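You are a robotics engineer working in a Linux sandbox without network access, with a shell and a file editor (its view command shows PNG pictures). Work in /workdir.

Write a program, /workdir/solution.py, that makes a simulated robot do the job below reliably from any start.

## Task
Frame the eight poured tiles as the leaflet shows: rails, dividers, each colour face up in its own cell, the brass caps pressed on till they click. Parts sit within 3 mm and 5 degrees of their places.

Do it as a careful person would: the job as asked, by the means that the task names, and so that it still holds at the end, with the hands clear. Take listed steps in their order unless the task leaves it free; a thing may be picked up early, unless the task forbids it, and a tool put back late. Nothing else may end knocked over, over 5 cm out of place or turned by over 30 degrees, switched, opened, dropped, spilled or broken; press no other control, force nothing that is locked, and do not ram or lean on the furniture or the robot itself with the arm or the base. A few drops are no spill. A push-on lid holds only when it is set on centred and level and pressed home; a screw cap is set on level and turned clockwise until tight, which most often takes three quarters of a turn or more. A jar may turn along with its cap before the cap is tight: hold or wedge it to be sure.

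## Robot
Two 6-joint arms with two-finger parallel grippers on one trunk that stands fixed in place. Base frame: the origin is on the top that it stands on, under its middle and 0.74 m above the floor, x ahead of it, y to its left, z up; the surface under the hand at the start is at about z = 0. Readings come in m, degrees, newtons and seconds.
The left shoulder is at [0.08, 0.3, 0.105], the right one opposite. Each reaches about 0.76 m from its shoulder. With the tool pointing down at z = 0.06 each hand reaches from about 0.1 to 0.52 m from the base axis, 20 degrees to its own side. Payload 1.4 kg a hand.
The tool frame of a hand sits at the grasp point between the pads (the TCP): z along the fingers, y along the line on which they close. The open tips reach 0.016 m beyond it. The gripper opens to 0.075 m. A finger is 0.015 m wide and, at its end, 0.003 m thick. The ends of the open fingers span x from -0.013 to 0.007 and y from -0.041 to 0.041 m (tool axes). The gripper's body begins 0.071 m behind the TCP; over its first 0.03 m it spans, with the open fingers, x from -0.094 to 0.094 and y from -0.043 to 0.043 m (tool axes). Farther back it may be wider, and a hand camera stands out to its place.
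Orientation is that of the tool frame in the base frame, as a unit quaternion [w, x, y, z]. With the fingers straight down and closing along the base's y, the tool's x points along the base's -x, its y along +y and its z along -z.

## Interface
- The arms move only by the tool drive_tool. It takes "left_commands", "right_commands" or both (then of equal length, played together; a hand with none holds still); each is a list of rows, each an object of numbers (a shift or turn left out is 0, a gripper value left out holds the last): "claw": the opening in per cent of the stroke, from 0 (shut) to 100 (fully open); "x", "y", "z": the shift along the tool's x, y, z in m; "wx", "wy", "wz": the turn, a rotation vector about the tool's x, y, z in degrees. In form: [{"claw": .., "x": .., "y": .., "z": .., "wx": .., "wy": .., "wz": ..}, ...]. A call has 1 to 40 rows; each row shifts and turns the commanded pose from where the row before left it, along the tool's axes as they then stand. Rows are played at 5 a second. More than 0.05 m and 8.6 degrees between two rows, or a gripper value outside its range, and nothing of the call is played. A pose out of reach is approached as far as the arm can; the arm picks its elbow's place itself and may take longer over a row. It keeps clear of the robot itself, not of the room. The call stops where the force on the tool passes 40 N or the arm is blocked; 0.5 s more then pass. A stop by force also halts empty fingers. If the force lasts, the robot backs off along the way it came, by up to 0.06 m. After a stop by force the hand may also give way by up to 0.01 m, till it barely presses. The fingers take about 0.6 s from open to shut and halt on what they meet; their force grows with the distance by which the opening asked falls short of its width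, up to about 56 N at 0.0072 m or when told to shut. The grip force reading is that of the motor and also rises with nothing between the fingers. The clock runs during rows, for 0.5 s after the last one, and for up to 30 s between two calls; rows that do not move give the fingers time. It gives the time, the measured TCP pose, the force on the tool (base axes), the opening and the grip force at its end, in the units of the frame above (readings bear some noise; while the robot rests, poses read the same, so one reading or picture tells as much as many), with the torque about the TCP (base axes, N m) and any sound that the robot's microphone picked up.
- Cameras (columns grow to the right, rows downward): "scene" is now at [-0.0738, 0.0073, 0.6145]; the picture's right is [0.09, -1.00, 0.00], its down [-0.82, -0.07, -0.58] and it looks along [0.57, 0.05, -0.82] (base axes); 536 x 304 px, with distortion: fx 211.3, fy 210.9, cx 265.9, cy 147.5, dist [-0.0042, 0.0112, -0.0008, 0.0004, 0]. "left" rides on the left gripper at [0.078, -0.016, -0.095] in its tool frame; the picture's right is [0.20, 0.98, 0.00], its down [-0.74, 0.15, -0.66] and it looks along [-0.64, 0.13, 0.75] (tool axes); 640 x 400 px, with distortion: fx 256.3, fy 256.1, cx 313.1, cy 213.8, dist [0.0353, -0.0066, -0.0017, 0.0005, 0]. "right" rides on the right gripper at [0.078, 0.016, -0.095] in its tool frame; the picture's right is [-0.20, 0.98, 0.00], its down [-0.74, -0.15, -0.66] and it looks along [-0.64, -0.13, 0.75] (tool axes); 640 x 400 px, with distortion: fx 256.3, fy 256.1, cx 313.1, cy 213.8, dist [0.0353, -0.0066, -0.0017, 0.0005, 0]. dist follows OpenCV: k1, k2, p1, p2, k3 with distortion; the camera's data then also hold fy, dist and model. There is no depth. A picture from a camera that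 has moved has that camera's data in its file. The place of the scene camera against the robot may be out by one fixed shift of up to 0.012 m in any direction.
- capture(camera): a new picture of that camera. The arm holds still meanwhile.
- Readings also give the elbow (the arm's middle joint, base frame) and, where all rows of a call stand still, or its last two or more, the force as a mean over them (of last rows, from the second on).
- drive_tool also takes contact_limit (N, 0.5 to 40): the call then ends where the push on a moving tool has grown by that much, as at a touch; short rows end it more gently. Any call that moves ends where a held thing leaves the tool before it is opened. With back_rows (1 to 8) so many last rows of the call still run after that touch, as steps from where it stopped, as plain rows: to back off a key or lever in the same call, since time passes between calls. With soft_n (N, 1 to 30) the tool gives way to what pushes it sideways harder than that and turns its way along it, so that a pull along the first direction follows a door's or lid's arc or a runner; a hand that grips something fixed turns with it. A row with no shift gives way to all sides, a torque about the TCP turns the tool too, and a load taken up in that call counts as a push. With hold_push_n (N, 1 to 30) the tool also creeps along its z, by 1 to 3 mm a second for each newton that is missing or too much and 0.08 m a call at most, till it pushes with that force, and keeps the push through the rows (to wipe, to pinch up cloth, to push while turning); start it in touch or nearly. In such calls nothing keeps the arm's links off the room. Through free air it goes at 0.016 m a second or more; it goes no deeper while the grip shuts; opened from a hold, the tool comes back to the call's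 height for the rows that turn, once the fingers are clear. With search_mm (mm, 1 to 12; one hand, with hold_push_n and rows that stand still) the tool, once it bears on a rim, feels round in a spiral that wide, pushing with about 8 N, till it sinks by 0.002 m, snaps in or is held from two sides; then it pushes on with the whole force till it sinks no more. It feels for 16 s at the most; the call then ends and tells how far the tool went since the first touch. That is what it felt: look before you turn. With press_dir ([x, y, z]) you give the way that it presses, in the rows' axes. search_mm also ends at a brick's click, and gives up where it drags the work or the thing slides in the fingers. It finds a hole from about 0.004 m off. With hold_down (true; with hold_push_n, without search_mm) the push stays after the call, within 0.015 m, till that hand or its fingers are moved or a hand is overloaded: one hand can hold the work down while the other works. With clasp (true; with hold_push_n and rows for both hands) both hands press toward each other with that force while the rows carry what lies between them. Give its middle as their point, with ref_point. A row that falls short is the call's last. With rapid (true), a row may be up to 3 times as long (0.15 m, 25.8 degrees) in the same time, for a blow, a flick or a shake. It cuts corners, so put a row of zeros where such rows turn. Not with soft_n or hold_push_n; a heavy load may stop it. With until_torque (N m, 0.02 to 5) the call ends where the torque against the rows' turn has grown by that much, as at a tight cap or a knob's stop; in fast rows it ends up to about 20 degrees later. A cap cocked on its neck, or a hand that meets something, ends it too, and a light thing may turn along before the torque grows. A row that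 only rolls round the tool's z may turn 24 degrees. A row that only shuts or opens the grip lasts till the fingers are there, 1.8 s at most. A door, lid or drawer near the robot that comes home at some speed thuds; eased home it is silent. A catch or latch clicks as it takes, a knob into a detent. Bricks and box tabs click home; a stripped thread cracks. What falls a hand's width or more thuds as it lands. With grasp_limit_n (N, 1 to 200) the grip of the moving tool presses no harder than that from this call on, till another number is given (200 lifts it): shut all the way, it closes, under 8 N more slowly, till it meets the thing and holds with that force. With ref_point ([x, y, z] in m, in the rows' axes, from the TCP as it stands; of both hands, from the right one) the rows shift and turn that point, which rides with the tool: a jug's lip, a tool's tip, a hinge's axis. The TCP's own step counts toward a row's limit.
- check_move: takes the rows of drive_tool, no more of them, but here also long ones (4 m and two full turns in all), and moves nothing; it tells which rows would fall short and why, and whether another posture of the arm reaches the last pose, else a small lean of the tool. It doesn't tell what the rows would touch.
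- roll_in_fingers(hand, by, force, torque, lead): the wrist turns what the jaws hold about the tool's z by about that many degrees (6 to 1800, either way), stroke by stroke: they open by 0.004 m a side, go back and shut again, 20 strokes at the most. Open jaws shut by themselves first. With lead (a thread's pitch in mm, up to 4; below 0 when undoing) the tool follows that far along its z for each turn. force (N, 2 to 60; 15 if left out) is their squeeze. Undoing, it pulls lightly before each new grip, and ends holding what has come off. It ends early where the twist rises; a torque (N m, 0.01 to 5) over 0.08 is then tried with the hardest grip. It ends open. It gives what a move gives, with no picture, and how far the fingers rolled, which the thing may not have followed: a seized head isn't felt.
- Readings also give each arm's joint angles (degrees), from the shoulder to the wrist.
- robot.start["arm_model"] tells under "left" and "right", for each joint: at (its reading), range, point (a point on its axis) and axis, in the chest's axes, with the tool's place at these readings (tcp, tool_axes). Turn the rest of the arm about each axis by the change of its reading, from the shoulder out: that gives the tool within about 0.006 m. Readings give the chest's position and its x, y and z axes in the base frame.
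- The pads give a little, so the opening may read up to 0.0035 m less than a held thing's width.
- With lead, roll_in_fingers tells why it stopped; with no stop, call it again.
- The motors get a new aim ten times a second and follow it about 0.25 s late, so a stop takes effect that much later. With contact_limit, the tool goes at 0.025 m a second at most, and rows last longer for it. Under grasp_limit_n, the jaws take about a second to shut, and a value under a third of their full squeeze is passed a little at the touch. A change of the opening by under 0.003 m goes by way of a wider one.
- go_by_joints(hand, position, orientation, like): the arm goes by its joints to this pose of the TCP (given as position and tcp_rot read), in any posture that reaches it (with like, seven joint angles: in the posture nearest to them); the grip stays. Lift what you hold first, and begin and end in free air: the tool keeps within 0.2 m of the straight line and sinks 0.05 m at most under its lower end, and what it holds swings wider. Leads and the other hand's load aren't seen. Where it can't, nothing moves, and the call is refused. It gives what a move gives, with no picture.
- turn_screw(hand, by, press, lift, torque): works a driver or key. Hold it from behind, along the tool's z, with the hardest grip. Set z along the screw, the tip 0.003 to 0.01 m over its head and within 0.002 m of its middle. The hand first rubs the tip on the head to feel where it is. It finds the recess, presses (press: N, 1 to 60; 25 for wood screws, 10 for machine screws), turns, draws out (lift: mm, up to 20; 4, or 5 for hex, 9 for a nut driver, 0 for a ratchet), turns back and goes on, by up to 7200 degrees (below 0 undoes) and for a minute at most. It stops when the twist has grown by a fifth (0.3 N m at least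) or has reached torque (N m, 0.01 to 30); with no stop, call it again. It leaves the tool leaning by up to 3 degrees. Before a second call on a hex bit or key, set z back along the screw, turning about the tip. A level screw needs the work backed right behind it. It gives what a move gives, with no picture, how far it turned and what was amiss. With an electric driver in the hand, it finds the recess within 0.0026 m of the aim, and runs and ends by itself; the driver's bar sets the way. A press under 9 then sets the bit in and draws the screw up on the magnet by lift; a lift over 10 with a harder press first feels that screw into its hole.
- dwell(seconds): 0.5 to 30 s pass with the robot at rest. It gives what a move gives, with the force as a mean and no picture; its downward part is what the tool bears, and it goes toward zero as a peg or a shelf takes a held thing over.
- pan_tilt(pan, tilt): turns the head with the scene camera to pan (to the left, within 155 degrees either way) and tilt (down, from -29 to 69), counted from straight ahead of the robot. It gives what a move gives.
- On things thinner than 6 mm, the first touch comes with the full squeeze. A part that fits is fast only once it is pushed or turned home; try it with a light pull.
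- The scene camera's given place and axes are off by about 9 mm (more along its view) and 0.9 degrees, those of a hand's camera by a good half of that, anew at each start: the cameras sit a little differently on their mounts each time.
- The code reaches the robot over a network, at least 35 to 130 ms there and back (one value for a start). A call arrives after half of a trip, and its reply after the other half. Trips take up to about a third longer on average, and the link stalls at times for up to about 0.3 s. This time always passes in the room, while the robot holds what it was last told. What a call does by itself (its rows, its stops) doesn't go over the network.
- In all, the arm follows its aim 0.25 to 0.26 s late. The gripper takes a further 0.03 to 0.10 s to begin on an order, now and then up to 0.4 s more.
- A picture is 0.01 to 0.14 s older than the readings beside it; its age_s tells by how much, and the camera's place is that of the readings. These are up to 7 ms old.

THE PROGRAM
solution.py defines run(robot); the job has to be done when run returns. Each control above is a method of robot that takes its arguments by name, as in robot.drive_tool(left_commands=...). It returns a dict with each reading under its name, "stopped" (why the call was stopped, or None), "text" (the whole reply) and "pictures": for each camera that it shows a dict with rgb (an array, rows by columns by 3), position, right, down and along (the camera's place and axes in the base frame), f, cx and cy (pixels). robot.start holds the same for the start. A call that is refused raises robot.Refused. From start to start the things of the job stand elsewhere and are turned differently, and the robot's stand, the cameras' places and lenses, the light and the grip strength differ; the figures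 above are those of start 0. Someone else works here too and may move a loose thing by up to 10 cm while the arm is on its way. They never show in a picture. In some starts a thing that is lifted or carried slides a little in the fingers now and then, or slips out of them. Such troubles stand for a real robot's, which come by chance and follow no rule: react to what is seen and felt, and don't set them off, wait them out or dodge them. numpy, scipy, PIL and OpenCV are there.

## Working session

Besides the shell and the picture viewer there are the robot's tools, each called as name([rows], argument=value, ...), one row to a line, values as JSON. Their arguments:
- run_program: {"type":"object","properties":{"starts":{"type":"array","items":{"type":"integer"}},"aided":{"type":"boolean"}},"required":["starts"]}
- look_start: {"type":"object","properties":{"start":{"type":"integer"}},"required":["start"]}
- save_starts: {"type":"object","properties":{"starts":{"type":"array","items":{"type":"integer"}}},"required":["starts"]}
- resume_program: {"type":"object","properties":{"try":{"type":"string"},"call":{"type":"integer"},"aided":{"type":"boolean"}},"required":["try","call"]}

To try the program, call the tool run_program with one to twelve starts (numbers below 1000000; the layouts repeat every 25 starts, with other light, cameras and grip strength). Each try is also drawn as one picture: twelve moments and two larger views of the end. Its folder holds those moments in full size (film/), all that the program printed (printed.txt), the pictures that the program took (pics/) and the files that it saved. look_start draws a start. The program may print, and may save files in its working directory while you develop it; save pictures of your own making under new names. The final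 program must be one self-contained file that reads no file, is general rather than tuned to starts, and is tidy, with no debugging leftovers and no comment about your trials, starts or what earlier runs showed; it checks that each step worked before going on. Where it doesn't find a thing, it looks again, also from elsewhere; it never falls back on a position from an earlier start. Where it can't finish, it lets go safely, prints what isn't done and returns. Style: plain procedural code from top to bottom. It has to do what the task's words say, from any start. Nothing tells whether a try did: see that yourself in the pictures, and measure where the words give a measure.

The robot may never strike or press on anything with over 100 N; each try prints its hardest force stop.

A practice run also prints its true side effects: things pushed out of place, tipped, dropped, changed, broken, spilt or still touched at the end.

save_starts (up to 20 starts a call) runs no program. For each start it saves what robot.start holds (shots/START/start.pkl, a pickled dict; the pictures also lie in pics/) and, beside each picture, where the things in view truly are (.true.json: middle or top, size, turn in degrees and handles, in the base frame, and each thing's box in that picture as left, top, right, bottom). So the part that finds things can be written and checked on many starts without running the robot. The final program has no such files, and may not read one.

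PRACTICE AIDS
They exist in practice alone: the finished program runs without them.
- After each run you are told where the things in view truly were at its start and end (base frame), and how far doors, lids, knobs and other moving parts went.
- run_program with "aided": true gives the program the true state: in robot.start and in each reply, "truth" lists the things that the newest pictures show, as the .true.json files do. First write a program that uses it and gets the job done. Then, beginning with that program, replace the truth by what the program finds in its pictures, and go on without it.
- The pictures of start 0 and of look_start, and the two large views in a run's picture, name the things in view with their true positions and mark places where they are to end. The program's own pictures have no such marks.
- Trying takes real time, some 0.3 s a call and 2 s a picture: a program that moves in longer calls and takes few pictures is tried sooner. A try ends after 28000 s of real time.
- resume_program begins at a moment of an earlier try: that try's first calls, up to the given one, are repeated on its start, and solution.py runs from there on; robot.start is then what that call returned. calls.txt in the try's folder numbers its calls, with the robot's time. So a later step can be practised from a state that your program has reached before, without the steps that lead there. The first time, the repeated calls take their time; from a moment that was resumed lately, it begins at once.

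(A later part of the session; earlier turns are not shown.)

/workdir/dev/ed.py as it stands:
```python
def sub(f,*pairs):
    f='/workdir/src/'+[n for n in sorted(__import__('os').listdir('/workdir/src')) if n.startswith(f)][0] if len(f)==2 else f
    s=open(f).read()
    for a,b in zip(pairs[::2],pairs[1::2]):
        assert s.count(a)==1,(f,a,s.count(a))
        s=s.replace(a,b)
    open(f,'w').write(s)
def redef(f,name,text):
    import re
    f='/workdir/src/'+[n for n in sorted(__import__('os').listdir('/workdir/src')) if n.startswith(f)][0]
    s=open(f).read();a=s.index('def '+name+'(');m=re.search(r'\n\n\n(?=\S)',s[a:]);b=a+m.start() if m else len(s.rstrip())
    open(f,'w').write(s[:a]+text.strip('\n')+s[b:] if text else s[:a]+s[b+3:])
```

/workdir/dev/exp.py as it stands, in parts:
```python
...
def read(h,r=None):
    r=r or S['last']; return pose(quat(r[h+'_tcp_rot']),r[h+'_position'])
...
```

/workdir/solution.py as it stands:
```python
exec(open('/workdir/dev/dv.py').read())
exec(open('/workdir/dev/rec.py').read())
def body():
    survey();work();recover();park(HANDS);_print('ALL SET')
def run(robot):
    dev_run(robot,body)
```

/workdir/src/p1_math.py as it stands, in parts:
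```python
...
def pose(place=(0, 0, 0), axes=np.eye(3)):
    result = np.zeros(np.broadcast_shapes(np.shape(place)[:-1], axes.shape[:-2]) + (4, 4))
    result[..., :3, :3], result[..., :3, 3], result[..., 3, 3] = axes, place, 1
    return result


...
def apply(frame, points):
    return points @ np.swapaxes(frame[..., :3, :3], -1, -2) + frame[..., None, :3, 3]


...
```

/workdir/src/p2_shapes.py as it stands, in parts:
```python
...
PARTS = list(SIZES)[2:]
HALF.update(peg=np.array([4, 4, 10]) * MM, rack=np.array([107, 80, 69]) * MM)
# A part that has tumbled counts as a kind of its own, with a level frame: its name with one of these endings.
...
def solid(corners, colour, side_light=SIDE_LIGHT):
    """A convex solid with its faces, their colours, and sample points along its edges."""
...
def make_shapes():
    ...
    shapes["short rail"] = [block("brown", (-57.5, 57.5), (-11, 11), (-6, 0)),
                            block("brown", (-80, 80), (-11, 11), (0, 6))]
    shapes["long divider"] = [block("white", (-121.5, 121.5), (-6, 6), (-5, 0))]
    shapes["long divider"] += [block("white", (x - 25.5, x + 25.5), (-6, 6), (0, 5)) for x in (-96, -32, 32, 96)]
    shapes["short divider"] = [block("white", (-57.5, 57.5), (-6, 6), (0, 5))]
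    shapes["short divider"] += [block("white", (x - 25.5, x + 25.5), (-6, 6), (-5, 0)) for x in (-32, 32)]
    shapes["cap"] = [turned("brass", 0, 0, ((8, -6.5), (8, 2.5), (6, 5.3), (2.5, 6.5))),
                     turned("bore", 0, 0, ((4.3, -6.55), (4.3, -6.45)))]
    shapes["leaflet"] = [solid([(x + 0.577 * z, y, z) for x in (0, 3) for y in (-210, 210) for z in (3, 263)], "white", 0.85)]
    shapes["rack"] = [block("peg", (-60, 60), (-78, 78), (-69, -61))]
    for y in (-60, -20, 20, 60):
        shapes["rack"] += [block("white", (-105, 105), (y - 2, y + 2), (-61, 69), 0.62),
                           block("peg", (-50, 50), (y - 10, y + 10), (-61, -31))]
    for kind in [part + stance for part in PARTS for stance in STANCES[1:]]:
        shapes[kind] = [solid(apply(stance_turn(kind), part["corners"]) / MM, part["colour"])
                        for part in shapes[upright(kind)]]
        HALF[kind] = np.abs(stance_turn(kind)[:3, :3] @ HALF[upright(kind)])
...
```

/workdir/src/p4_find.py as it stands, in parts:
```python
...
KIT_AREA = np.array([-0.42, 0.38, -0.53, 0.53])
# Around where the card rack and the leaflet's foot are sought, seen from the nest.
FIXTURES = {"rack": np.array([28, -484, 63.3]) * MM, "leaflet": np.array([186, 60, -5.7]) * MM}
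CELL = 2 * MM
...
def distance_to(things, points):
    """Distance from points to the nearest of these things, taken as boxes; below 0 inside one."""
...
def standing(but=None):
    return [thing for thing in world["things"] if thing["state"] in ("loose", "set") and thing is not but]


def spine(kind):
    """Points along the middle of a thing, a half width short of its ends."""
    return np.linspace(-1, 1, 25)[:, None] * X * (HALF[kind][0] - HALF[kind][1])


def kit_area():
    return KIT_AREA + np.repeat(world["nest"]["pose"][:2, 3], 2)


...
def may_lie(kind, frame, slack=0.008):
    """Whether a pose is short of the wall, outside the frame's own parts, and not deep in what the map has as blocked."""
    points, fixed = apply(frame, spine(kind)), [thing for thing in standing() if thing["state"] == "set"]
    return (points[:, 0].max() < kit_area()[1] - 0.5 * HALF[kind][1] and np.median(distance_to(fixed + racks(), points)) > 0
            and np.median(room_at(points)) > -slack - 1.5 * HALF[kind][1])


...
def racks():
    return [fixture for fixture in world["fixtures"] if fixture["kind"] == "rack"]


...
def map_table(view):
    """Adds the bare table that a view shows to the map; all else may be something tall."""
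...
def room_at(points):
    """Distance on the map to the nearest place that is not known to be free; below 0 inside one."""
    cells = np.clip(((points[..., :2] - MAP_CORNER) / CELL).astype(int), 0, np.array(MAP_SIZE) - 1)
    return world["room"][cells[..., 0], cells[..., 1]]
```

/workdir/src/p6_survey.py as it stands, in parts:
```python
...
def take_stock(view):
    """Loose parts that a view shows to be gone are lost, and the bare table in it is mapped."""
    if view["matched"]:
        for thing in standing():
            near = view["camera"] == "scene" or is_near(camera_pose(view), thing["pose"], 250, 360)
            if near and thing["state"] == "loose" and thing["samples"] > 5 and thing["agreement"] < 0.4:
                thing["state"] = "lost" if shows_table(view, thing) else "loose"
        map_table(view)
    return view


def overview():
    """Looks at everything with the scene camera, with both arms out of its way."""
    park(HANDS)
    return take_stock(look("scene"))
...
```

```bash
cd /workdir; cat src/p7_plan.py src/p9_run.py
```

```text
# ---------------------------------------------------------------- planning grasps

def seat(x, y, z, yaw):
    return flat_pose(x * MM, y * MM, z * MM + HALF["board"][2], yaw * DEG)


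# The leaflet's steps. A place is a kind of part and its pose on the board; x is away from the robot, y to its left.
CELLS = [(x, y) for x in (32, -32) for y in (96, 32, -32, -96)]
STEPS = [[("long rail", seat(x, 0, 6, 90)) for x in (69, -69)],
         [("short rail", seat(0, y, 6, 0)) for y in (133, -133)],
         [("cap", seat(x, y, 18.5, 0)) for x in (69, -69) for y in (133, -133)],
         [("long divider", seat(0, 0, 5, 90))],
         [("short divider", seat(0, y, 5, 0)) for y in (64, -64, 0)],
         [(colour, seat(x, y, 10, 0)) for colour, (x, y) in zip(TILES[:4], CELLS[:4])],
         [(colour, seat(x, y, 10, 0)) for colour, (x, y) in zip(TILES[4:], CELLS[4:])]]
# How far over its seat a part is free of the others.
ENTRY = {"long rail": 20, "short rail": 14, "cap": 8} | dict.fromkeys(("long divider", "short divider") + TILES, 12)
# Where the fingers take a part: from its middle toward the hand's camera, the best first, and over its bottom.
HOLDS = {"long rail": (70, 55, 88, 35, 105), "short rail": (15, 28, 0, 40), "long divider": (45, 32, 92, 70, 15),
         "short divider": (-17, -21, 22, 30, -30)} | dict.fromkeys(("cap",) + TILES, (0,))
TIP_HEIGHT = dict.fromkeys(HOLDS, 2.5) | dict.fromkeys(TILES, 13)
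PITCHES = (*range(-15, 41, 5), 44, 48)
FINGER_GAP = 2.5 * MM
# A bar that can't be taken squarely is taken aslant, and swings into line as the fingers shut.
SLANTS = np.array([20, -20, 35, -35, 48, -48]) * DEG


def least_opening(kind, slant=0.0):
    return 2 * (HALF[kind][1] + FINGER_GAP) / np.cos(slant) + 0.03 * np.tan(abs(slant))


def grasps(kind, holds, pitches, rolls, heights, yaws=(0,)):
    """Poses of the tool in a thing's frame, and what each costs."""
    rank, pitch, roll, height, yaw = (grid.ravel() for grid in np.meshgrid(range(len(holds)), pitches, rolls, heights, yaws))
    axes = turn(X * roll[:, None] * DEG) @ turn(Y * pitch[:, None] * DEG) @ np.diag([1.0, -1, -1])
    side = HALF[kind][1] + FINGER_GAP + 3 * MM
    tips = apply(pose(axes=axes), np.array([(x * MM, y, 16 * MM) for x in (7, -5) for y in (side, -side)]))
    places = np.c_[np.array(holds)[rank] * MM - tips[..., 0].mean(1), -tips[..., 1].mean(1),
                   height * MM - HALF[kind][2] - tips[..., 2].min(1)]
    tools = pose(axes=turn(Z * yaw[:, None] * DEG)) @ pose(places, axes)
    low = (apply(tools, BODY_BALLS[:, :3])[..., 2] - BODY_BALLS[:, 3]).min(1) + HALF[kind][2]
    shut = np.array([(x * MM, y, 16 * MM) for x in (7, -5) for y in (HALF[kind][1], -HALF[kind][1])])
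    bite = HALF[kind][2] - apply(tools, shut)[..., 2].reshape(-1, 2, 2).min(1).max(1)
    costs = 0.25 * rank + ((pitch - 12) / 25) ** 2 + (roll / 10) ** 2 + ramp(low, 0.015, 0)
    good = (low > 0) & (bite > 2 * MM)
    return tools[good], costs[good]


def setting_grasps(kind):
    return grasps(kind, HOLDS[kind], PITCHES, [0], [TIP_HEIGHT[kind]])


def moving_grasps(kind):
    """Grasps that are only good for moving a thing; they may also lean sideways."""
    yaws = range(0, 360, 90 if upright(kind) == "cap" else 180) if kind.endswith(STANCES[1]) else [0]
    if is_bar(kind):
        holds = HOLDS[upright(kind)] + (0, -30, HALF[kind][0] / MM - 14, 14 - HALF[kind][0] / MM)
        return grasps(kind, holds, PITCHES, (0, -10, 10, -18, 18), [2], yaws)
    if upright(kind) == "cap":
        return grasps(kind, [0], PITCHES, (0, -10, 10, -18, 18), [2], yaws)
    return grasps(kind, (0, 0.56 * HALF[kind][0] / MM), PITCHES, (0, -10, 10), (2, 13), yaws)


def flipping_grasps(kind, side, pitches, last_pitch):
    """A bar held near one end is stood on the other, past the vertical, and laid down as it pivots in the pads."""
    half, angles, pads = HALF[kind], np.linspace(110, 180, 7) * DEG, pose(TIPS[0])
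    tools, _ = grasps(kind, [side * (half[0] / MM - 32)], pitches, [0], [2])
    axes = turn(-side * Y * angles[:, None])
    frames = pose(np.outer(side * half[0] * (1 + np.cos(angles)), X) + np.outer(np.abs(axes[:, 2]) @ half, Z), axes)
    pivots = np.outer((side * 180 + last_pitch) * DEG + np.arcsin(tools[:, 2, 0]), np.linspace(0, 1, len(angles)))
    paths = frames @ tools[:, None] @ pads @ pose(axes=turn(-Y * pivots[..., None])) @ inverse(pads)
    lack = np.maximum(2 * MM - apply(paths, FINGER_BALLS[:3, :3])[..., 2].min(-1), 0)
    clear = (apply(paths, BODY_BALLS[:, :3])[..., 2] - BODY_BALLS[:, 3]).min((1, 2)) > 8 * MM
    return tools[clear], shifted(paths, Z * lack[..., None])[clear], np.zeros(clear.sum())


def tipping_grasps(kind):
    """Grasps that bring a tumbled thing nearer to upright, with the tool's path over a spot and the cost of each."""
    half, along = HALF[kind], 1 if is_bar(kind) else 0
    if is_bar(kind) and kind.endswith(STANCES[2]):
        ways = flipping_grasps(kind, 1, (34, 40, 45), -25), flipping_grasps(kind, -1, (-18, -10, 0, 10), 30)
        return map(np.concatenate, zip(*ways))
    if is_bar(kind):
        tools, costs = grasps(kind, HOLDS[upright(kind)], range(0, 41, 8), [0], [half[2] / MM - 1], (0, 180))
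    else:
        tools, costs = grasps(kind, [0], range(-48, 49, 6), [0], [half[2] / MM - 4], (0, 180))
    balance = np.arctan2(half[along], half[2]) / DEG
    angles = np.linspace(balance + 4, 90, 10)
    axes = tipped(kind, -angles[:, None])
    edges = pose(Z * (np.abs(axes[:, 2]) @ half + 3 * MM)[:, None], axes)
    balls = hand_balls(least_opening(kind))
    clear = (apply(edges[:, None] @ tools, balls[:, :3])[..., 2] - balls[:, 3]).min(-1) > 0.5 * MM
    steepest = np.where(clear, np.arange(len(angles))[:, None], -1).max(0)
    costs = 0.3 * costs + 3 * ramp(angles[steepest] - balance, 20, 4) + (90 - angles[steepest]) / 45
    return tools[steepest >= 0], (edges[steepest] @ tools)[steepest >= 0, None], costs[steepest >= 0]


def strain(hand, frames, opening, lift, things):
    """What it costs to have the open fingers at these poses; infinite where that can't be."""
    costs = np.full(frames.shape[:-2], np.inf)
    wrists = apply(frames, np.array([[-0.043, 0, -0.131]]))[..., 0, :] - foot_of(hand)
    facing = (frames[..., :2, 0] * wrists[..., :2]).sum(-1) < 0.55 * np.linalg.norm(wrists[..., :2], axis=-1)
    likely = facing & (np.linalg.norm(wrists, axis=-1) < 0.65)
    if likely.any():
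        joints, room = solve(world[hand], np.stack([frames[likely], shifted(frames[likely], Z * lift)]))
        table, near, around = clearances(hand, joints[0], hand_balls(opening), things)
        room, near = room.min(0) / DEG, np.where(table > 0, near, -1)
        costs[likely] = np.where((room > 1.5) & (near > 0.3 * MM) & (around > -4 * MM), 2.5 * ramp(room, 9, 1.5)
                                 + 3 * ramp(near, 4 * MM, 0) ** 2 + 4.5 * ramp(around, 0.025, -0.005) ** 2, np.inf)
        for awkward in world[hand]["awkward"]:
            costs[likely] += 1.5 * is_near(frames[likely], awkward, (25, 25, 100), 12)
    return costs


def ways_to_hold(hand, kind, frames, tools, lift, things, slant=0.0):
    """The cost for each pose of a thing, each grasp and each of the thing's twins."""
    frames = frames[..., None, None, :, :] @ twins(kind) @ tools[:, None]
    return strain(hand, frames, least_opening(kind, slant), lift, things)


def free_spots(thing):
    """Poses at which a thing could be put down on the way: on the bare table, or on the empty board."""
    kind, area, random = thing["kind"], kit_area(), world["random"]
    places = np.c_[random.uniform(area[::2], area[1::2], (5000, 2)), np.full(5000, HALF[kind][2])]
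    spots = pose(places, turn(Z * random.uniform(0, np.pi, (5000, 1))))
    points = apply(spots, spine(kind)[::3])
    width = HALF[kind][1] * (1.4 if upright(kind) in TILES else 1) + 0.016 + 0.015 * (kind not in PARTS)
    robot = np.min([np.linalg.norm(points - foot_of(hand), axis=-1) for hand in HANDS] + [
        np.linalg.norm(points, axis=-1) + 0.04], 0) - 0.12
    spots = spots[np.min([distance_to(obstacles(thing), points), room_at(points) - 0.01, robot], 0).min(-1) > width]
    boards = world["board"]["pose"] @ np.array([seat(x, y, HALF[kind][2] / MM, yaw) for x in (-25, 0, 25)
                                                for y in (-50, 0, 50) for yaw in range(0, 180, 30)])
    points = apply(boards, spine(kind))
    inside = (np.abs(apply(inverse(world["board"]["pose"]), points)[..., :2]) < (0.055, 0.135)).all((1, 2))
    return np.concatenate([spots[:150], boards[inside & (distance_to(obstacles(thing)[2:], points).min(1) > width)]])


def cost_of(plan):
    return plan["cost"]


def make_plan(thing, place, hands=HANDS):
    """The best way to take a thing straight to its place: hand, grasp, the thing's pose on the board, and cost."""
    kind, others = thing["kind"], obstacles(thing)
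    tools, costs = setting_grasps(kind)
    plans = []
    for hand in hands:
        picks = ways_to_hold(hand, kind, thing["pose"], tools, 0.012, others)
        sets = ways_to_hold(hand, kind, world["board"]["pose"] @ place, tools, (ENTRY[kind] + 4) * MM, others)
        totals = costs + picks.min(1) + sets.min(1) + 0.3 * is_parked(hand)
        best = totals.argmin()
        first, last = twins(kind)[picks[best].argmin()], twins(kind)[sets[best].argmin()]
        plans.append({"hand": hand, "cost": totals[best], "grasp": first @ tools[best], "place": place @ last @ inverse(first)})
    return min(plans, key=cost_of)


def slanted(thing, tools, slant):
    """Grasps turned about the fingertips, and for each of a bar's twins what it costs that the bar swings into line."""
    kind, holds = thing["kind"], apply(tools, TIPS)[:, 0] * X
    turns = pose(holds) @ pose(axes=turn(Z * slant * np.array([0.5, 1])[:, None, None])) @ pose(-holds)
    points = apply(thing["pose"] @ twins(kind)[:, None, None] @ turns, spine(kind))
    room = np.minimum(distance_to(obstacles(thing), points), room_at(points) + 0.02) - HALF[kind][1]
    spare = HALF[kind][0] - np.abs(holds[:, :1]) - least_opening(kind, slant) * np.sin(abs(slant)) / 2
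    costs = abs(slant) * (3 + 30 * np.abs(tools[:, 2:3, 1])) + 6 * ramp(room.min((1, 3)).T, 0, -0.012)
    return turns[1] @ tools, np.where(spare > 8 * MM, costs, np.inf)


def best_move(thing, hand, tools, paths, costs, spots, onward, slant=0.0):
    """The best way to take a thing to one of these spots. Each grasp has the tool's path in the frame of a spot."""
    kind, others = thing["kind"], obstacles(thing)
    tools, sweeps = slanted(thing, tools, slant) if slant else (tools, 0)
    picks = ways_to_hold(hand, kind, thing["pose"], tools, 0.008, others, slant) + sweeps
    picks, first = picks.min(-1), picks.argmin(-1)
    few = np.argsort(costs + picks)[:6]
    turns = twins(kind if kind in PARTS else "long rail")
    ways = (spots[:, None] @ turns)[:, :, None, None] @ paths[few]
    totals = (costs + picks)[few] + strain(hand, ways[..., ::3, :, :], least_opening(kind), 0.012, others).mean(-1) + (
        onward + 2 * np.linalg.norm(spots[:, :3, 3] - thing["pose"][:3, 3], axis=1))[:, None, None]
    best = np.unravel_index(totals.argmin(), totals.shape)
    return {"hand": hand, "cost": totals.min(), "grasp": twins(kind)[first[few[best[2]]]] @ tools[few[best[2]]],
            "path": ways[best], "spot": spots[best[0]] @ turns[best[1]]}


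def make_tipping(thing, hands):
    """The best way to tip a tumbled thing toward upright on a free spot."""
    tools, paths, costs = tipping_grasps(thing["kind"])
    paths = shifted(paths, -Z * HALF[thing["kind"]][2])
    return min((best_move(thing, hand, tools, paths, costs, free_spots(thing), 0) for hand in hands), key=cost_of)


def make_relay(thing, place, hands, away=None):
    """The best way to take a thing to a free spot from which it can go on, well away from another thing."""
    kind, others, spots = thing["kind"], obstacles(thing), free_spots(thing)
    if away:
        spots = spots[distance_to([away], apply(spots, spine(kind))).min(1) > 0.18]
        spots = spots[distance_to([world["nest"]], spots[:, :3, 3] * (1, 1, 0)) > 0]
    if not len(spots):
        return {"cost": np.inf}
    onward = np.full(len(spots), np.inf)
    for hand in HANDS:
        if kind in PARTS:
            tools, costs = setting_grasps(kind)
            costs += ways_to_hold(hand, kind, world["board"]["pose"] @ place, tools, (ENTRY[kind] + 4) * MM, others).min(1)
        else:
            tools, _, costs = tipping_grasps(kind)
        few = np.argsort(costs)[:4]
        onward = np.minimum(onward, (costs[few] + ways_to_hold(hand, kind, spots, tools[few], 0.012, others).min(2)).min(1))
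    best, (tools, costs) = np.argsort(onward)[:60], moving_grasps(kind)
    plans = [best_move(thing, hand, tools, tools[:, None], costs + 2, spots[best], onward[best]) for hand in hands]
    if is_bar(kind) and min(map(cost_of, plans)) > 12:
        plans += [best_move(thing, hand, tools, tools[:, None], costs + 3, spots[best], onward[best], slant)
                  for hand in hands for slant in SLANTS]
    return min(plans, key=cost_of)


def choose_plan(thing, place, hands, away=None):
    if away:
        return make_relay(thing, place, hands, away)
    plan = make_plan(thing, place, hands) if thing["kind"] in PARTS else make_tipping(thing, hands)
    return plan if plan["cost"] < 4 + 1.5 * thing["moves"] else min(plan, make_relay(thing, place, hands), key=cost_of)


def blocker_of(thing, place):
    """A loose part without which there would be a way to take a thing; or None."""
    others = [other for other in standing(thing) if other["state"] == "loose"]
    for other in sorted(others, key=lambda other: distance_to([other], thing["pose"][:3, 3]))[:3]:
        other["state"] = "lost"
        cost = choose_plan(thing, place, HANDS)["cost"]
        other["state"] = "loose"
        if np.isfinite(cost):
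            return other
    return None


# ---------------------------------------------------------------- the job

def loose(kind):
    return [thing for thing in standing() if upright(thing["kind"]) == kind and thing["state"] == "loose"]


def carry(thing, plan):
    """Takes a thing from under the hand to its place or to a spot on the way."""
    grip(thing, plan)
    rise(plan["hand"], 0.035)
    check_load(plan["hand"])
    if "place" in plan:
        set_in(thing, plan)
    else:
        put_down(plan["hand"], plan["spot"], plan["path"])


def make_room(thing, place):
    """Moves a loose part that is in the way of taking a thing."""
    other = blocker_of(thing, place)
    plan = other and approach(other, dict(open_places())[upright(other["kind"])], thing)
    if not plan:
        thing["state"] = "lost"
        raise Failed(f"there is no way to take the {thing['kind']}")
    carry(other, plan)


def urgency(thing, place):
    """Of the parts of a kind, one that lies on the nest comes first, then the one that is easiest to set."""
    cost = min(make_plan(thing, place)["cost"], 20) if thing["kind"] in PARTS else 0
    return 30 * (distance_to([world["nest"]], apply(thing["pose"], spine(thing["kind"])) * (1, 1, 0)).min() < 0) - cost


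def bring(kind, place):
    """Fills one place with a part of this kind."""
    if kind == "short divider" and off_line(place) > MM:
        adjust(world["long divider"])
    for _ in range(8):
        for thing in world["things"]:
            if thing["state"] == "lost" or thing["state"] == "missing" and upright(thing["kind"]) == kind:
                search(thing)
        if not loose(kind):
            raise Failed(f"a {kind} can't be found")
        thing = max(loose(kind), key=lambda thing: urgency(thing, place))
        plan = approach(thing, place)
        if plan:
            carry(thing, plan)
        else:
            make_room(thing, place)
        if thing["state"] == "set":
            return
    raise Failed(f"the {kind} did not get near its place")


def recover():
    """Gets both hands free and clear after a step has failed."""
    for hand in HANDS:
        thing = held_by(hand)
        if thing and not is_gripped(hand, thing["kind"]):
            thing.update(pose=pose_of(thing), state="lost")
            set_claw(hand, 2 * HALF[thing["kind"]][1] + 0.01)
        if tool_pose(hand)[2, 3] < 0.06:
            rise(hand, 0.03)
        if held_by(hand):
            set_aside(hand)


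def open_places():
    filled = [thing for thing in standing()[2:] if thing["state"] == "set"]
    return [(kind, place) for places in STEPS for kind, place in places if not any(
        thing["kind"] == kind and np.allclose(thing["place"][:3, 3], place[:3, 3]) for thing in filled)]


def look_over():
    """Looks the full frame over from close by, and centres the tiles that their neighbours have pushed aside."""
    tiles = [thing for thing in standing() if thing["kind"] in TILES]
    for tile in tiles:
        loosen(tile["slot"], spread((0.5, 0.5, 0), (0, 0, 0.5)))
    for point in apply(world["board"]["pose"], np.outer((0.065, -0.065), Y)):
        glance(sorted(HANDS, key=is_parked), point, 0.12)
    for tile in tiles:
        if tile["state"] == "set" and off_centre(tile, tile["place"]) > 2.3 * MM:
            adjust(tile)


def work():
    """Fills the places in order, then looks the frame over. A step that fails is tried again, a few times."""
    failures, checked = 0, False
    while open_places() or not checked:
        try:
            if failures:
                recover()
            if open_places():
                bring(*open_places()[0])
            else:
                look_over()
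                checked = True
            failures = 0
        except (Failed, ValueError, world["robot"].Refused) as trouble:
            failures += 1
            if failures > 8:
                raise
            print(f"Trying again: {trouble}")


def run(robot):
    set_up(robot)
    try:
        survey()
        work()
    except (Failed, ValueError, robot.Refused) as trouble:
        print(f"Stopped: {trouble}. Not in place: {', '.join(kind for kind, _ in open_places())}")
    try:
        recover()
        park(HANDS)
    except (Failed, ValueError, robot.Refused) as trouble:
        print(f"The hands may not be clear: {trouble}")
```

```bash
cd /workdir; cat src/p8_skills.py; cat build.py
```

```text
# ---------------------------------------------------------------- picking

def corners_of(kind):
    return HALF[kind] * [(x, y, -1) for x in (-1, 1) for y in (-1, 1)]


def is_seen(thing):
    return thing["samples"] >= 4 and thing["agreement"] > 0.4 and thing["ends"] > 0.3


def is_gripped(hand, kind):
    narrowest = HALF["cap"][2] if kind == "cap" + STANCES[1] else HALF[kind][1]
    return 2 * narrowest - 3.5 * MM < opening_of(hand) < 2 * HALF[kind][1] + 2.5 * MM


def slant_of(thing, frame):
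    """How far the tool at this pose is turned from lying square on a bar."""
    return np.arcsin(min(abs(frame[:3, 1] @ thing["pose"][:3, 0]), 0.8)) if is_bar(thing["kind"]) else 0.0


def working_opening(thing, frame):
    """How far the fingers may open around a thing with the tool at this pose."""
    narrow = least_opening(thing["kind"], slant_of(thing, frame))
    balls = hand_balls(narrow)
    near = (distance_to(obstacles(thing)[2:], apply(frame, balls[:, :3])) - balls[:, 3]).min()
    return narrow + 2 * np.clip((near - FINGER_GAP) / 2, 0, 3 * MM)


def lower(hand, goal, pace, force):
    """Lowers the tool to a pose, or till it touches. Friction may pass for a touch, so it goes on while it sinks."""
    for attempt in range(4):
        height = tool_pose(hand)[2, 3]
        glide(hand, goal, pace, contact_limit=force)
        if tool_pose(hand)[2, 3] < goal[2, 3] + 1.5 * MM or attempt and tool_pose(hand)[2, 3] > height - MM:
            return


def go_over(thing, plan):
    goal = thing["pose"] @ plan["grasp"]
    set_claw(plan["hand"], least_opening(thing["kind"], slant_of(thing, goal)) + 0.017)
    travel(plan["hand"], above(plan["hand"], goal, 0.05))
    loosen(thing["slot"], spread((1, 1, 0), (0, 0, 1)))
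    take_stock(look(plan["hand"]))


def approach(thing, place, away=None):
    """Goes over a thing with a plan that still fits after a close look, and gives that plan; None if there is none."""
    hands = HANDS
    for _ in range(4):
        plan, before = choose_plan(thing, place, hands, away), thing["pose"]
        if np.isinf(plan["cost"]) and hands != HANDS:
            plan = choose_plan(thing, place, HANDS, away)
        if np.isinf(plan["cost"]):
            hands = HANDS
            peer_at(before[:3, 3])
        else:
            hands = (plan["hand"],)
            go_over(thing, plan)
            if not is_seen(thing):
                thing["state"] = "lost"
            elif thing["state"] == "loose" and is_near(before, thing["pose"], 4, 4):
                return plan
        if thing["state"] == "lost":
            raise Failed(f"the {thing['kind']} is not where it was")
    return None


def pinched(kind, frame):
    """A thing's pose in the tool's frame once the fingers have squared it up between them."""
    across = max((frame @ twins(kind))[:, :3, 1], key=lambda axis: abs(axis[1]))
    axis = np.cross(across * np.sign(across[1]), Y) * (upright(kind) != "cap" or kind == "cap")
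    pivot = apply(frame, apply(inverse(frame), TIPS) * X * is_bar(kind))[0]
    spin = turn(axis / np.sinc(np.arcsin(np.linalg.norm(axis)) / np.pi))
    return pose(pivot * (1, 0, 1), spin) @ shifted(frame, -pivot)


def grip(thing, plan):
    """Goes down from over a thing and shuts the fingers on it."""
    hand, kind = plan["hand"], thing["kind"]
    lift = HALF[kind][2] - apply(plan["grasp"], FINGER_BALLS[:2, :3])[:, 2].min() + 6 * MM
    set_claw(hand, working_opening(thing, thing["pose"] @ plan["grasp"]))
    follow(hand, [above(hand, thing["pose"] @ pose(Z * lift) @ plan["grasp"], 0)], 0.5)
    look(hand)
    if not is_seen(thing):
        thing["state"] = "lost"
        raise Failed(f"the {kind} is not under the fingers")
    goal = thing["pose"] @ plan["grasp"]
    glide(hand, true_chain(world[hand], above(hand, thing["pose"] @ pose(Z * (lift - 3 * MM)) @ plan["grasp"], 0))[0])
    lower(hand, goal, 0.1, 12)
    if not is_near(tool_pose(hand), goal, (4, 4, 3), 3):
        raise Failed(f"the fingers did not get down around the {kind}")
    frame, slant = inverse(tool_pose(hand)) @ thing["pose"], slant_of(thing, goal)
    set_claw(hand, 0)
    if not is_gripped(hand, kind):
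        thing["state"] = "lost"
        raise Failed(f"the fingers missed the {kind}")
    thing.update(state=hand, origin=thing["pose"], pose=pinched(kind, frame), usual=0.75, finds=[])
    forget(thing["slot"], spread(0.05, 0.05))
    loosen_grip(thing, spread((0.6 + 4 * slant, 0.3, 0.5), (0.5, 0.6, 0.5)))


def check_load(hand):
    """Looks how the held thing sits in the fingers, since it may have slid. The fingers hide most of a cap."""
    thing = held_by(hand)
    if not is_gripped(hand, thing["kind"]):
        raise Failed(f"the {thing['kind']} slipped out")
    is_cap = upright(thing["kind"]) == "cap"
    along, down = (0.2, 0.2) if is_cap else (0.6, 0.2) if is_bar(thing["kind"]) else (0.6, 0.6)
    loosen_grip(thing, spread((along, 0.05, down), (0.05, 0.6, 0.05)))
    view = look(hand)
    if not is_cap:
        if thing["agreement"] < max(thing["usual"] - 0.2, 0.55) or not is_seen(thing):
            refit(view, thing, grip_doubt(thing, spread((4, 0.6, 3), (1, 7, 1))))
        thing["usual"] = thing["agreement"]
        if thing["agreement"] < 0.35:
            raise Failed(f"the {thing['kind']} is not seen in the fingers")


# ---------------------------------------------------------------- setting down

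def let_go(hand):
    thing = held_by(hand)
    thing.update(pose=pose_of(thing), state="loose")
    set_claw(hand, working_opening(thing, tool_pose(hand)))
    rise(hand, 0.04)


def draw_back(hand):
    """Draws the open fingers out lengthwise; nearly level if they lean so far that a thing may lie on the lower one."""
    tool = tool_pose(hand)
    glide(hand, shifted(tool, -0.02 * tool[:3, 2] * (1, 1, 0.2 if abs(tool[2, 1]) > 0.6 else 1)), 0.1)


def put_down(hand, spot_pose, path):
    """Takes the tool along a path that ends with the held thing on a free spot. A tumbled thing is then sought anew."""
    thing = held_by(hand)
    thing["moves"] += 1
    travel(hand, above(hand, path[0], 0.025))
    look(hand)
    for number, frame in enumerate(path[:-1]):
        glide(hand, frame, contact_limit=25)
        if number == 0:
            set_claw(hand, 0, 10)
    lower(hand, shifted(path[-1], -7 * MM * Z), 0.1, 7)
    if thing["kind"] in PARTS:
        let_go(hand)
        lay(thing, flat_pose(*thing["pose"][:2, 3], spot_pose[2, 3], yaw_of(thing["pose"])), 3, 3)
    else:
        thing.update(pose=spot_pose, state="lost")
        set_claw(hand, max(opening_of(hand), 2 * HALF[thing["kind"]][1] - MM) + 4.5 * MM)
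        draw_back(hand)
        rise(hand, 0.04)


def set_aside(hand):
    """Lays the held thing on the nearest free spot, or else back where it was. It is looked at anew afterwards."""
    thing = held_by(hand)
    spots, grasp = free_spots(thing), inverse(thing["pose"])
    spots = np.concatenate([*(spots[:, None] @ twins(thing["kind"])), [thing["origin"]]])
    costs = strain(hand, spots @ grasp, least_opening(thing["kind"]), 0.012, obstacles(thing))
    costs = np.r_[(costs + 10 * np.linalg.norm(spots[:, :3, 3] - pose_of(thing)[:3, 3], axis=1))[:-1], 50]
    put_down(hand, spots[costs.argmin()], spots[None, costs.argmin()] @ grasp)
    thing["state"] = "lost"


def target_of(thing, place):
    """Where a thing belongs. The parts that it has to fit between count as they really sit."""
    goal = world["board"]["pose"] @ place
    shifts, weights = np.zeros(3), np.full(3, 1e-6)
    for other in standing(thing)[2:]:
        touching = distance_to([other], apply(goal, np.vstack([spine(thing["kind"]), HALF[thing["kind"]] * (X, -X, Y, -Y)])))
        if other["state"] == "set" and other["kind"] not in TILES + ("cap",) and touching.min() < 4 * MM:
            own = inverse(world["board"]["pose"] @ other["place"])
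            error = apply(other["pose"] @ own, goal[None, :3, 3])[0] - goal[:3, 3]
            binds = np.abs(other["pose"][:3, 1]) + 4 * (thing["kind"] == "short divider" and other["kind"] == "long divider")
            shifts, weights = shifts + error * binds, weights + binds
    if thing["kind"].endswith("rail") or thing["kind"] == "cap":
        return goal
    return shifted(goal, shifts / weights * (1, 1, 0))


def miss_of(thing, frame):
    """How far the lower corners of a thing are from those of a pose."""
    return apply(pose_of(thing), corners_of(thing["kind"])) - apply(frame, corners_of(thing["kind"]))


def tool_for(thing, place, shift):
    """The tool's pose at which the held thing is this far from its place."""
    return shifted(target_of(thing, place), shift) @ inverse(thing["pose"])


def sink(thing, place, goal):
    """Lowers the tool toward a pose, and gives the heights of the held thing's corners over its seat."""
    lower(thing["state"], goal, 0.06, 6)
    jolt_board()
    loosen_grip(thing, spread((0.3, 0, 0.3), (0, 1.5, 0)))
    check_load(thing["state"])
    return miss_of(thing, target_of(thing, place))[:, 2]


def over_seat(thing, place, depth):
    """The pose straight below the tool at which the held thing would be this far under its seat."""
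    return shifted(tool_pose(thing["state"]), -Z * (miss_of(thing, target_of(thing, place))[:, 2].mean() + depth))


def wiggle(thing, place, size):
    """Rubs the held thing round its place in growing circles, bearing down lightly, so that it finds the way in."""
    hand, shares = thing["state"], np.linspace(0, 1, 37)
    middle = tool_for(thing, place, Z * miss_of(thing, target_of(thing, place))[:, 2].mean())
    circles = size * (0.45 + 0.55 * shares) * np.exp(2j * np.pi * (3 * shares + world["random"].random()))
    shifts = np.c_[circles.real, circles.imag, -(1.5 + 2 * shares) * MM]
    trace(hand, shifted(middle, np.vstack([shifts, shifts[-1] * Z])), 0.05, contact_limit=20)


def press(thing, place):
    """Presses a cap down, harder each time. Tells whether it has clicked or is seen to be home."""
    clicks = world["clicks"]
    for force in (14, 20, 28):
        glide(thing["state"], over_seat(thing, place, 0.02), 0.05, contact_limit=force)
        if world["clicks"] > clicks:
            return True
    return (np.abs(pose_of(thing) - target_of(thing, place))[:3, 3] < np.array([2.5, 2.5, 0.8]) * MM).all()


def hover(thing, place, shift):
    """Brings the held thing this far from its place. The joints' friction may leave it short, so it tries again."""
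    hand = thing["state"]
    for _ in range(3):
        glide(hand, tool_for(thing, place, shift))
        if is_near(tool_pose(hand), tool_for(thing, place, shift), (1.2, 1.2, 2.5), 1):
            break
    check_load(hand)


def is_in(kind, heights, attempt):
    """Whether the heights of a held thing's corners over its seat tell that it has gone in."""
    return max(heights.mean(), heights.max() - 3.5 * MM) < (4.5 if kind == "cap" else 2.5 + 0.15 * attempt) * MM


def off_line(place):
    """How far the long divider is from the board's middle line where a short one is to cross it."""
    crossing = (world["board"]["pose"] @ place)[None, :3, 3]
    return abs(apply(inverse(world["long divider"]["pose"]), crossing)[0, 1])


def insert(thing, place):
    """Lowers the held thing into its place. Where it catches, it is rubbed about, or lifted and aimed anew."""
    hand, kind, clicks = thing["state"], thing["kind"], world["clicks"]
    entry, bias = (ENTRY[kind] + 3) * MM, np.zeros(3)
    travel(hand, above(hand, tool_for(thing, place, bias), entry + 0.011))
    check_load(hand)
    for attempt in range(8):
        hover(thing, place, bias + Z * entry)
        heights, last = sink(thing, place, tool_for(thing, place, bias - 3 * MM * Z)), np.inf
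        bias -= 0.5 * np.clip(miss_of(thing, target_of(thing, place)).mean(0), -3 * MM, 3 * MM) * (1, 1, 0)
        # Rubbing shoves the loose dividers about, so a tile is aimed anew a few times first.
        while not is_in(kind, heights, attempt) and heights.mean() < last - 1.5 * MM and (attempt > 3 or kind not in TILES):
            last = heights.mean()
            wiggle(thing, place, (3 + 0.2 * attempt) * MM)
            heights = sink(thing, place, over_seat(thing, place, 3 * MM))
        if world["clicks"] > clicks and kind == "cap":
            return
        if is_in(kind, heights, attempt) and (kind != "cap" or press(thing, place)):
            return
        rise(hand, max(entry - heights.min(), 2 * MM), 0.15)
        if kind == "short divider" and off_line(place) > 1.4 * MM:
            raise Failed("the long divider has shifted")
    world[hand]["awkward"].append(tool_pose(hand))
    raise Failed(f"the {kind} does not go in")


def off_centre(thing, place):
    """How far a tile is from the middle of its play, or the long divider's notches are from the middle line."""
    frame = inverse(world["board"]["pose"] @ place) @ pose_of(thing)
    if thing["kind"] in TILES:
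        return np.linalg.norm(frame[:2, 3])
    return np.abs(apply(frame, np.outer((-0.064, 0.064), X))[:, 1]).max()


def centre(thing, place):
    """Nudges the held thing to the middle of its play."""
    for attempt in range(20):
        if off_centre(thing, place) < ((1.2 if thing["kind"] in TILES else 0.4) + 0.02 * attempt) * MM:
            return
        glide(thing["state"], shifted(world["board"]["pose"] @ place, Z * MM) @ inverse(thing["pose"]))
        jolt_board()
        check_load(thing["state"])


def adjust(thing):
    """Takes hold of a part in the frame and centres it without lifting it out."""
    place = thing["place"]
    plan = make_plan(thing, place)
    if np.isfinite(plan["cost"]):
        go_over(thing, plan)
        grip(thing, plan)
        try:
            check_load(plan["hand"])
            centre(thing, place)
        finally:
            let_go(plan["hand"])
            sits_well(plan["hand"], thing, place)


def set_in(thing, plan):
    """Sets the held thing in its place. A rail is pushed outward on its pegs, to leave room for the dividers."""
    hand, place, kind = plan["hand"], plan["place"], thing["kind"]
    insert(thing, place)
    if kind.endswith("rail"):
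        away = world["board"]["pose"][:3, :3] @ np.sign(place[:3, 3] * (1, 1, 0))
        glide(hand, shifted(tool_pose(hand), 3.5 * MM * away))
        jolt_board()
    if kind == "long divider":
        centre(thing, place)
    let_go(hand)
    if not sits_well(hand, thing, place):
        raise Failed(f"the {kind} does not sit right")


def sits_well(hand, thing, place):
    """Looks whether a thing lies in its place, and notes it as set if so. A bar is looked at from the side."""
    tie(thing, place, world["board"], spread((0.7, 0.7, 0.2), (0.2, 0.1, 0.03 / HALF[thing["kind"]][0])))
    thing["place"] = place
    set_claw(hand, STROKE)
    if HALF[thing["kind"]][0] > 0.05:
        joints = view_over(hand, thing["pose"][:3, 3], 0.11, np.outer((1, -1), thing["pose"][:3, 1]))
        if joints is not None:
            travel(hand, joints)
    view = take_stock(look(hand))
    if thing["kind"] != "cap":
        if not is_seen(thing) or thing["worse half"] < 0.6:
            refit(view, thing, np.diag(spread(3, (3, 0.3 / HALF[thing["kind"]][0], 2)) ** 2), 4 * MM)
        misses = np.abs(miss_of(thing, world["board"]["pose"] @ place))
        if not is_seen(thing) or misses[:, 2].max() > 2.5 * MM or misses.mean(0).max() > 2.8 * MM:
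            thing["state"] = "loose"
    return thing["state"] == "set"
import glob
s=''.join(open(f).read() for f in sorted(glob.glob('/workdir/src/p*.py')))
open('/workdir/solution.py','w').write(s);compile(s,'s','exec');print(len(s.splitlines()),'lines, longest',max(map(len,s.splitlines())))
```

```bash
cd /workdir; cat > /tmp/e1.py <<'E'
exec(open('/workdir/dev/ed.py').read())
sub('p2','''HALF.update(peg=np.array([4, 4, 10]) * MM, rack=np.array([107, 80, 69]) * MM)''',
 '''HALF.update(peg=np.array([4, 4, 10]) * MM, rack=np.array([107, 80, 69]) * MM, leaflet=np.array([80, 210, 133]) * MM)''',
 '''    shapes["leaflet"] = [solid([(x + 0.577 * z, y, z) for x in (0, 3) for y in (-210, 210) for z in (3, 263)], "white", 0.85)]''',
 '''    sheet = [(x + 0.577 * z, y, z) for x in (0, 3) for y in (-210, 210) for z in (-127, 133)]
    shapes["leaflet"] = [solid(sheet, "white", 0.85)]''')
sub('p4','''# Around where the card rack and the leaflet's foot are sought, seen from the nest.
FIXTURES = {"rack": np.array([28, -484, 63.3]) * MM, "leaflet": np.array([186, 60, -5.7]) * MM}''',
'''# Around where the card rack and the leaflet are sought, seen from the nest.
FIXTURES = {"rack": np.array([28, -484, 63.3]) * MM, "leaflet": np.array([261, 60, 124.3]) * MM}''',
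'''    """Whether a pose is short of the wall, outside the frame's own parts, and not deep in what the map has as blocked."""
    points, fixed = apply(frame, spine(kind)), [thing for thing in standing() if thing["state"] == "set"]
    return (points[:, 0].max() < kit_area()[1] - 0.5 * HALF[kind][1] and np.median(distance_to(fixed + racks(), points)) > 0
            and np.median(room_at(points)) > -slack - 1.5 * HALF[kind][1])''',
'''    """Whether a pose is short of the wall, outside all fixed things, and not deep in what the map has as blocked."""
    points = apply(frame, spine(kind))
    fixed = [thing for thing in standing() if thing["state"] == "set"] + world["fixtures"]
    return (points[:, 0].max() < kit_area()[1] - 0.5 * HALF[kind][1] and np.median(distance_to(fixed, points)) > 0
            and np.median(room_at(points)) > -slack - 1.5 * HALF[kind][1])''')
sub('p6','''    map_table(view)
    middle = world["nest"]["pose"][:3, 3] * (1, 1, 0)
''','''    map_table(view)
    # The rack hides a patch of the table from the head, so a part that was not seen is sought there first.
    for thing in world["things"]:
        if thing["state"] == "lost":
            thing["pose"] = world["nest"]["pose"] @ pose(FIXTURES["rack"] + 0.18 * X)
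    middle = world["nest"]["pose"][:3, 3] * (1, 1, 0)
''')
E
python3 /tmp/e1.py && cat fix_test.py | head -40; grep -n "leaflet\|fixtures" dev/*.py | head
```

```text
exec(open('dev/dv.py').read())
ims=[]
for r in sorted(glob.glob('runs/02[3-6]_start*')):
    if len(sys.argv)>1 and r[-3:] not in sys.argv[1:]: continue
    fs=sorted(glob.glob(f'{r}/view_*.pkl'))
    if len(fs)<3: continue
    v=load_view(fs[1]);study(v);t0=time.time();find_fixtures(v);N=inverse(world['nest']['pose'])
    s=' '.join(f"{f['kind']} {(N@f['pose'])[:2,3]*1000} {yaw_of(N@f['pose'])/DEG:.1f} {f['share']:.2f}" for f in world['fixtures'])
    print(r[5:],f'{time.time()-t0:.1f}',s.replace('  ',' '))
    im=cv2.resize(v['rgb'][...,::-1],None,fx=2,fy=2,interpolation=cv2.INTER_CUBIC)
    for f in world['fixtures']:
        for p in SHAPES[f['kind']]:
            for u in project(v,apply(inverse(camera_pose(v))@f['pose'],p['edges'][::5,:3])): cv2.circle(im,tuple(np.round((u+.5)*2-.5).astype(int)),0,(0,0,255),-1)
    ims.append(im[:300,150:1000])
if len(ims)>=8: cv2.imwrite('pics/m.png',np.vstack([np.hstack(ims[i:i+2]) for i in range(0,8,2)]))
dev/dv.py:53:    world.setdefault('fixtures',[])
dev/dv.py:54:    if 'fixtures' not in w: world['fixtures']=[]
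```

```bash
cd /workdir; export OPENBLAS_NUM_THREADS=1; sed -i "s/ {f\['share'\]:.2f}//" fix_test.py; sed -i 's/02\[3-6\]_start/02[8]_start/' fix_test.py; python3 fix_test.py; cp dev/loader.py solution.py; cat dev/loader.py
```

```text
028_start151 3.0 rack [ 26.8 -483.04] 0.2 leaflet [187.84 60.35] -0.0 rack [ 24.7 -483.7] 0.2 leaflet [259.23 60.66] -0.1
028_start162 3.0 rack [ 28.08 -485.77] 0.4 leaflet [185.43 59.37] 0.1 rack [ 27.73 -484.99] 0.5 leaflet [259.22 59.36] 0.1
028_start163 3.1 rack [ 29.39 -486.18] -0.4 leaflet [189.34 58.24] 0.6 rack [ 30.37 -485.91] -0.4 leaflet [260.49 59.33] 0.3
028_start170 3.1 rack [ 28.28 -483.03] 0.3 leaflet [188.16 60.36] 0.0 rack [ 30.15 -483.19] 0.3 leaflet [259.43 60.38] -0.2
028_start193 3.1 rack [ 25.39 -483.72] -0.1 leaflet [188.28 60.66] 0.2 rack [ 29.59 -483.84] -0.1 leaflet [258.24 60.47] 0.3
028_start197 3.1 rack [ 26.72 -483.69] -0.0 leaflet [188.54 61.55] -0.3 rack [ 29.52 -483.83] -0.1 leaflet [259.14 60.4 ] -0.0
exec(open('/workdir/dev/dv.py').read())
exec(open('/workdir/dev/rec.py').read())
def body():
    survey();work();recover();park(HANDS);_print('ALL SET')
def run(robot):
    dev_run(robot,body)
```

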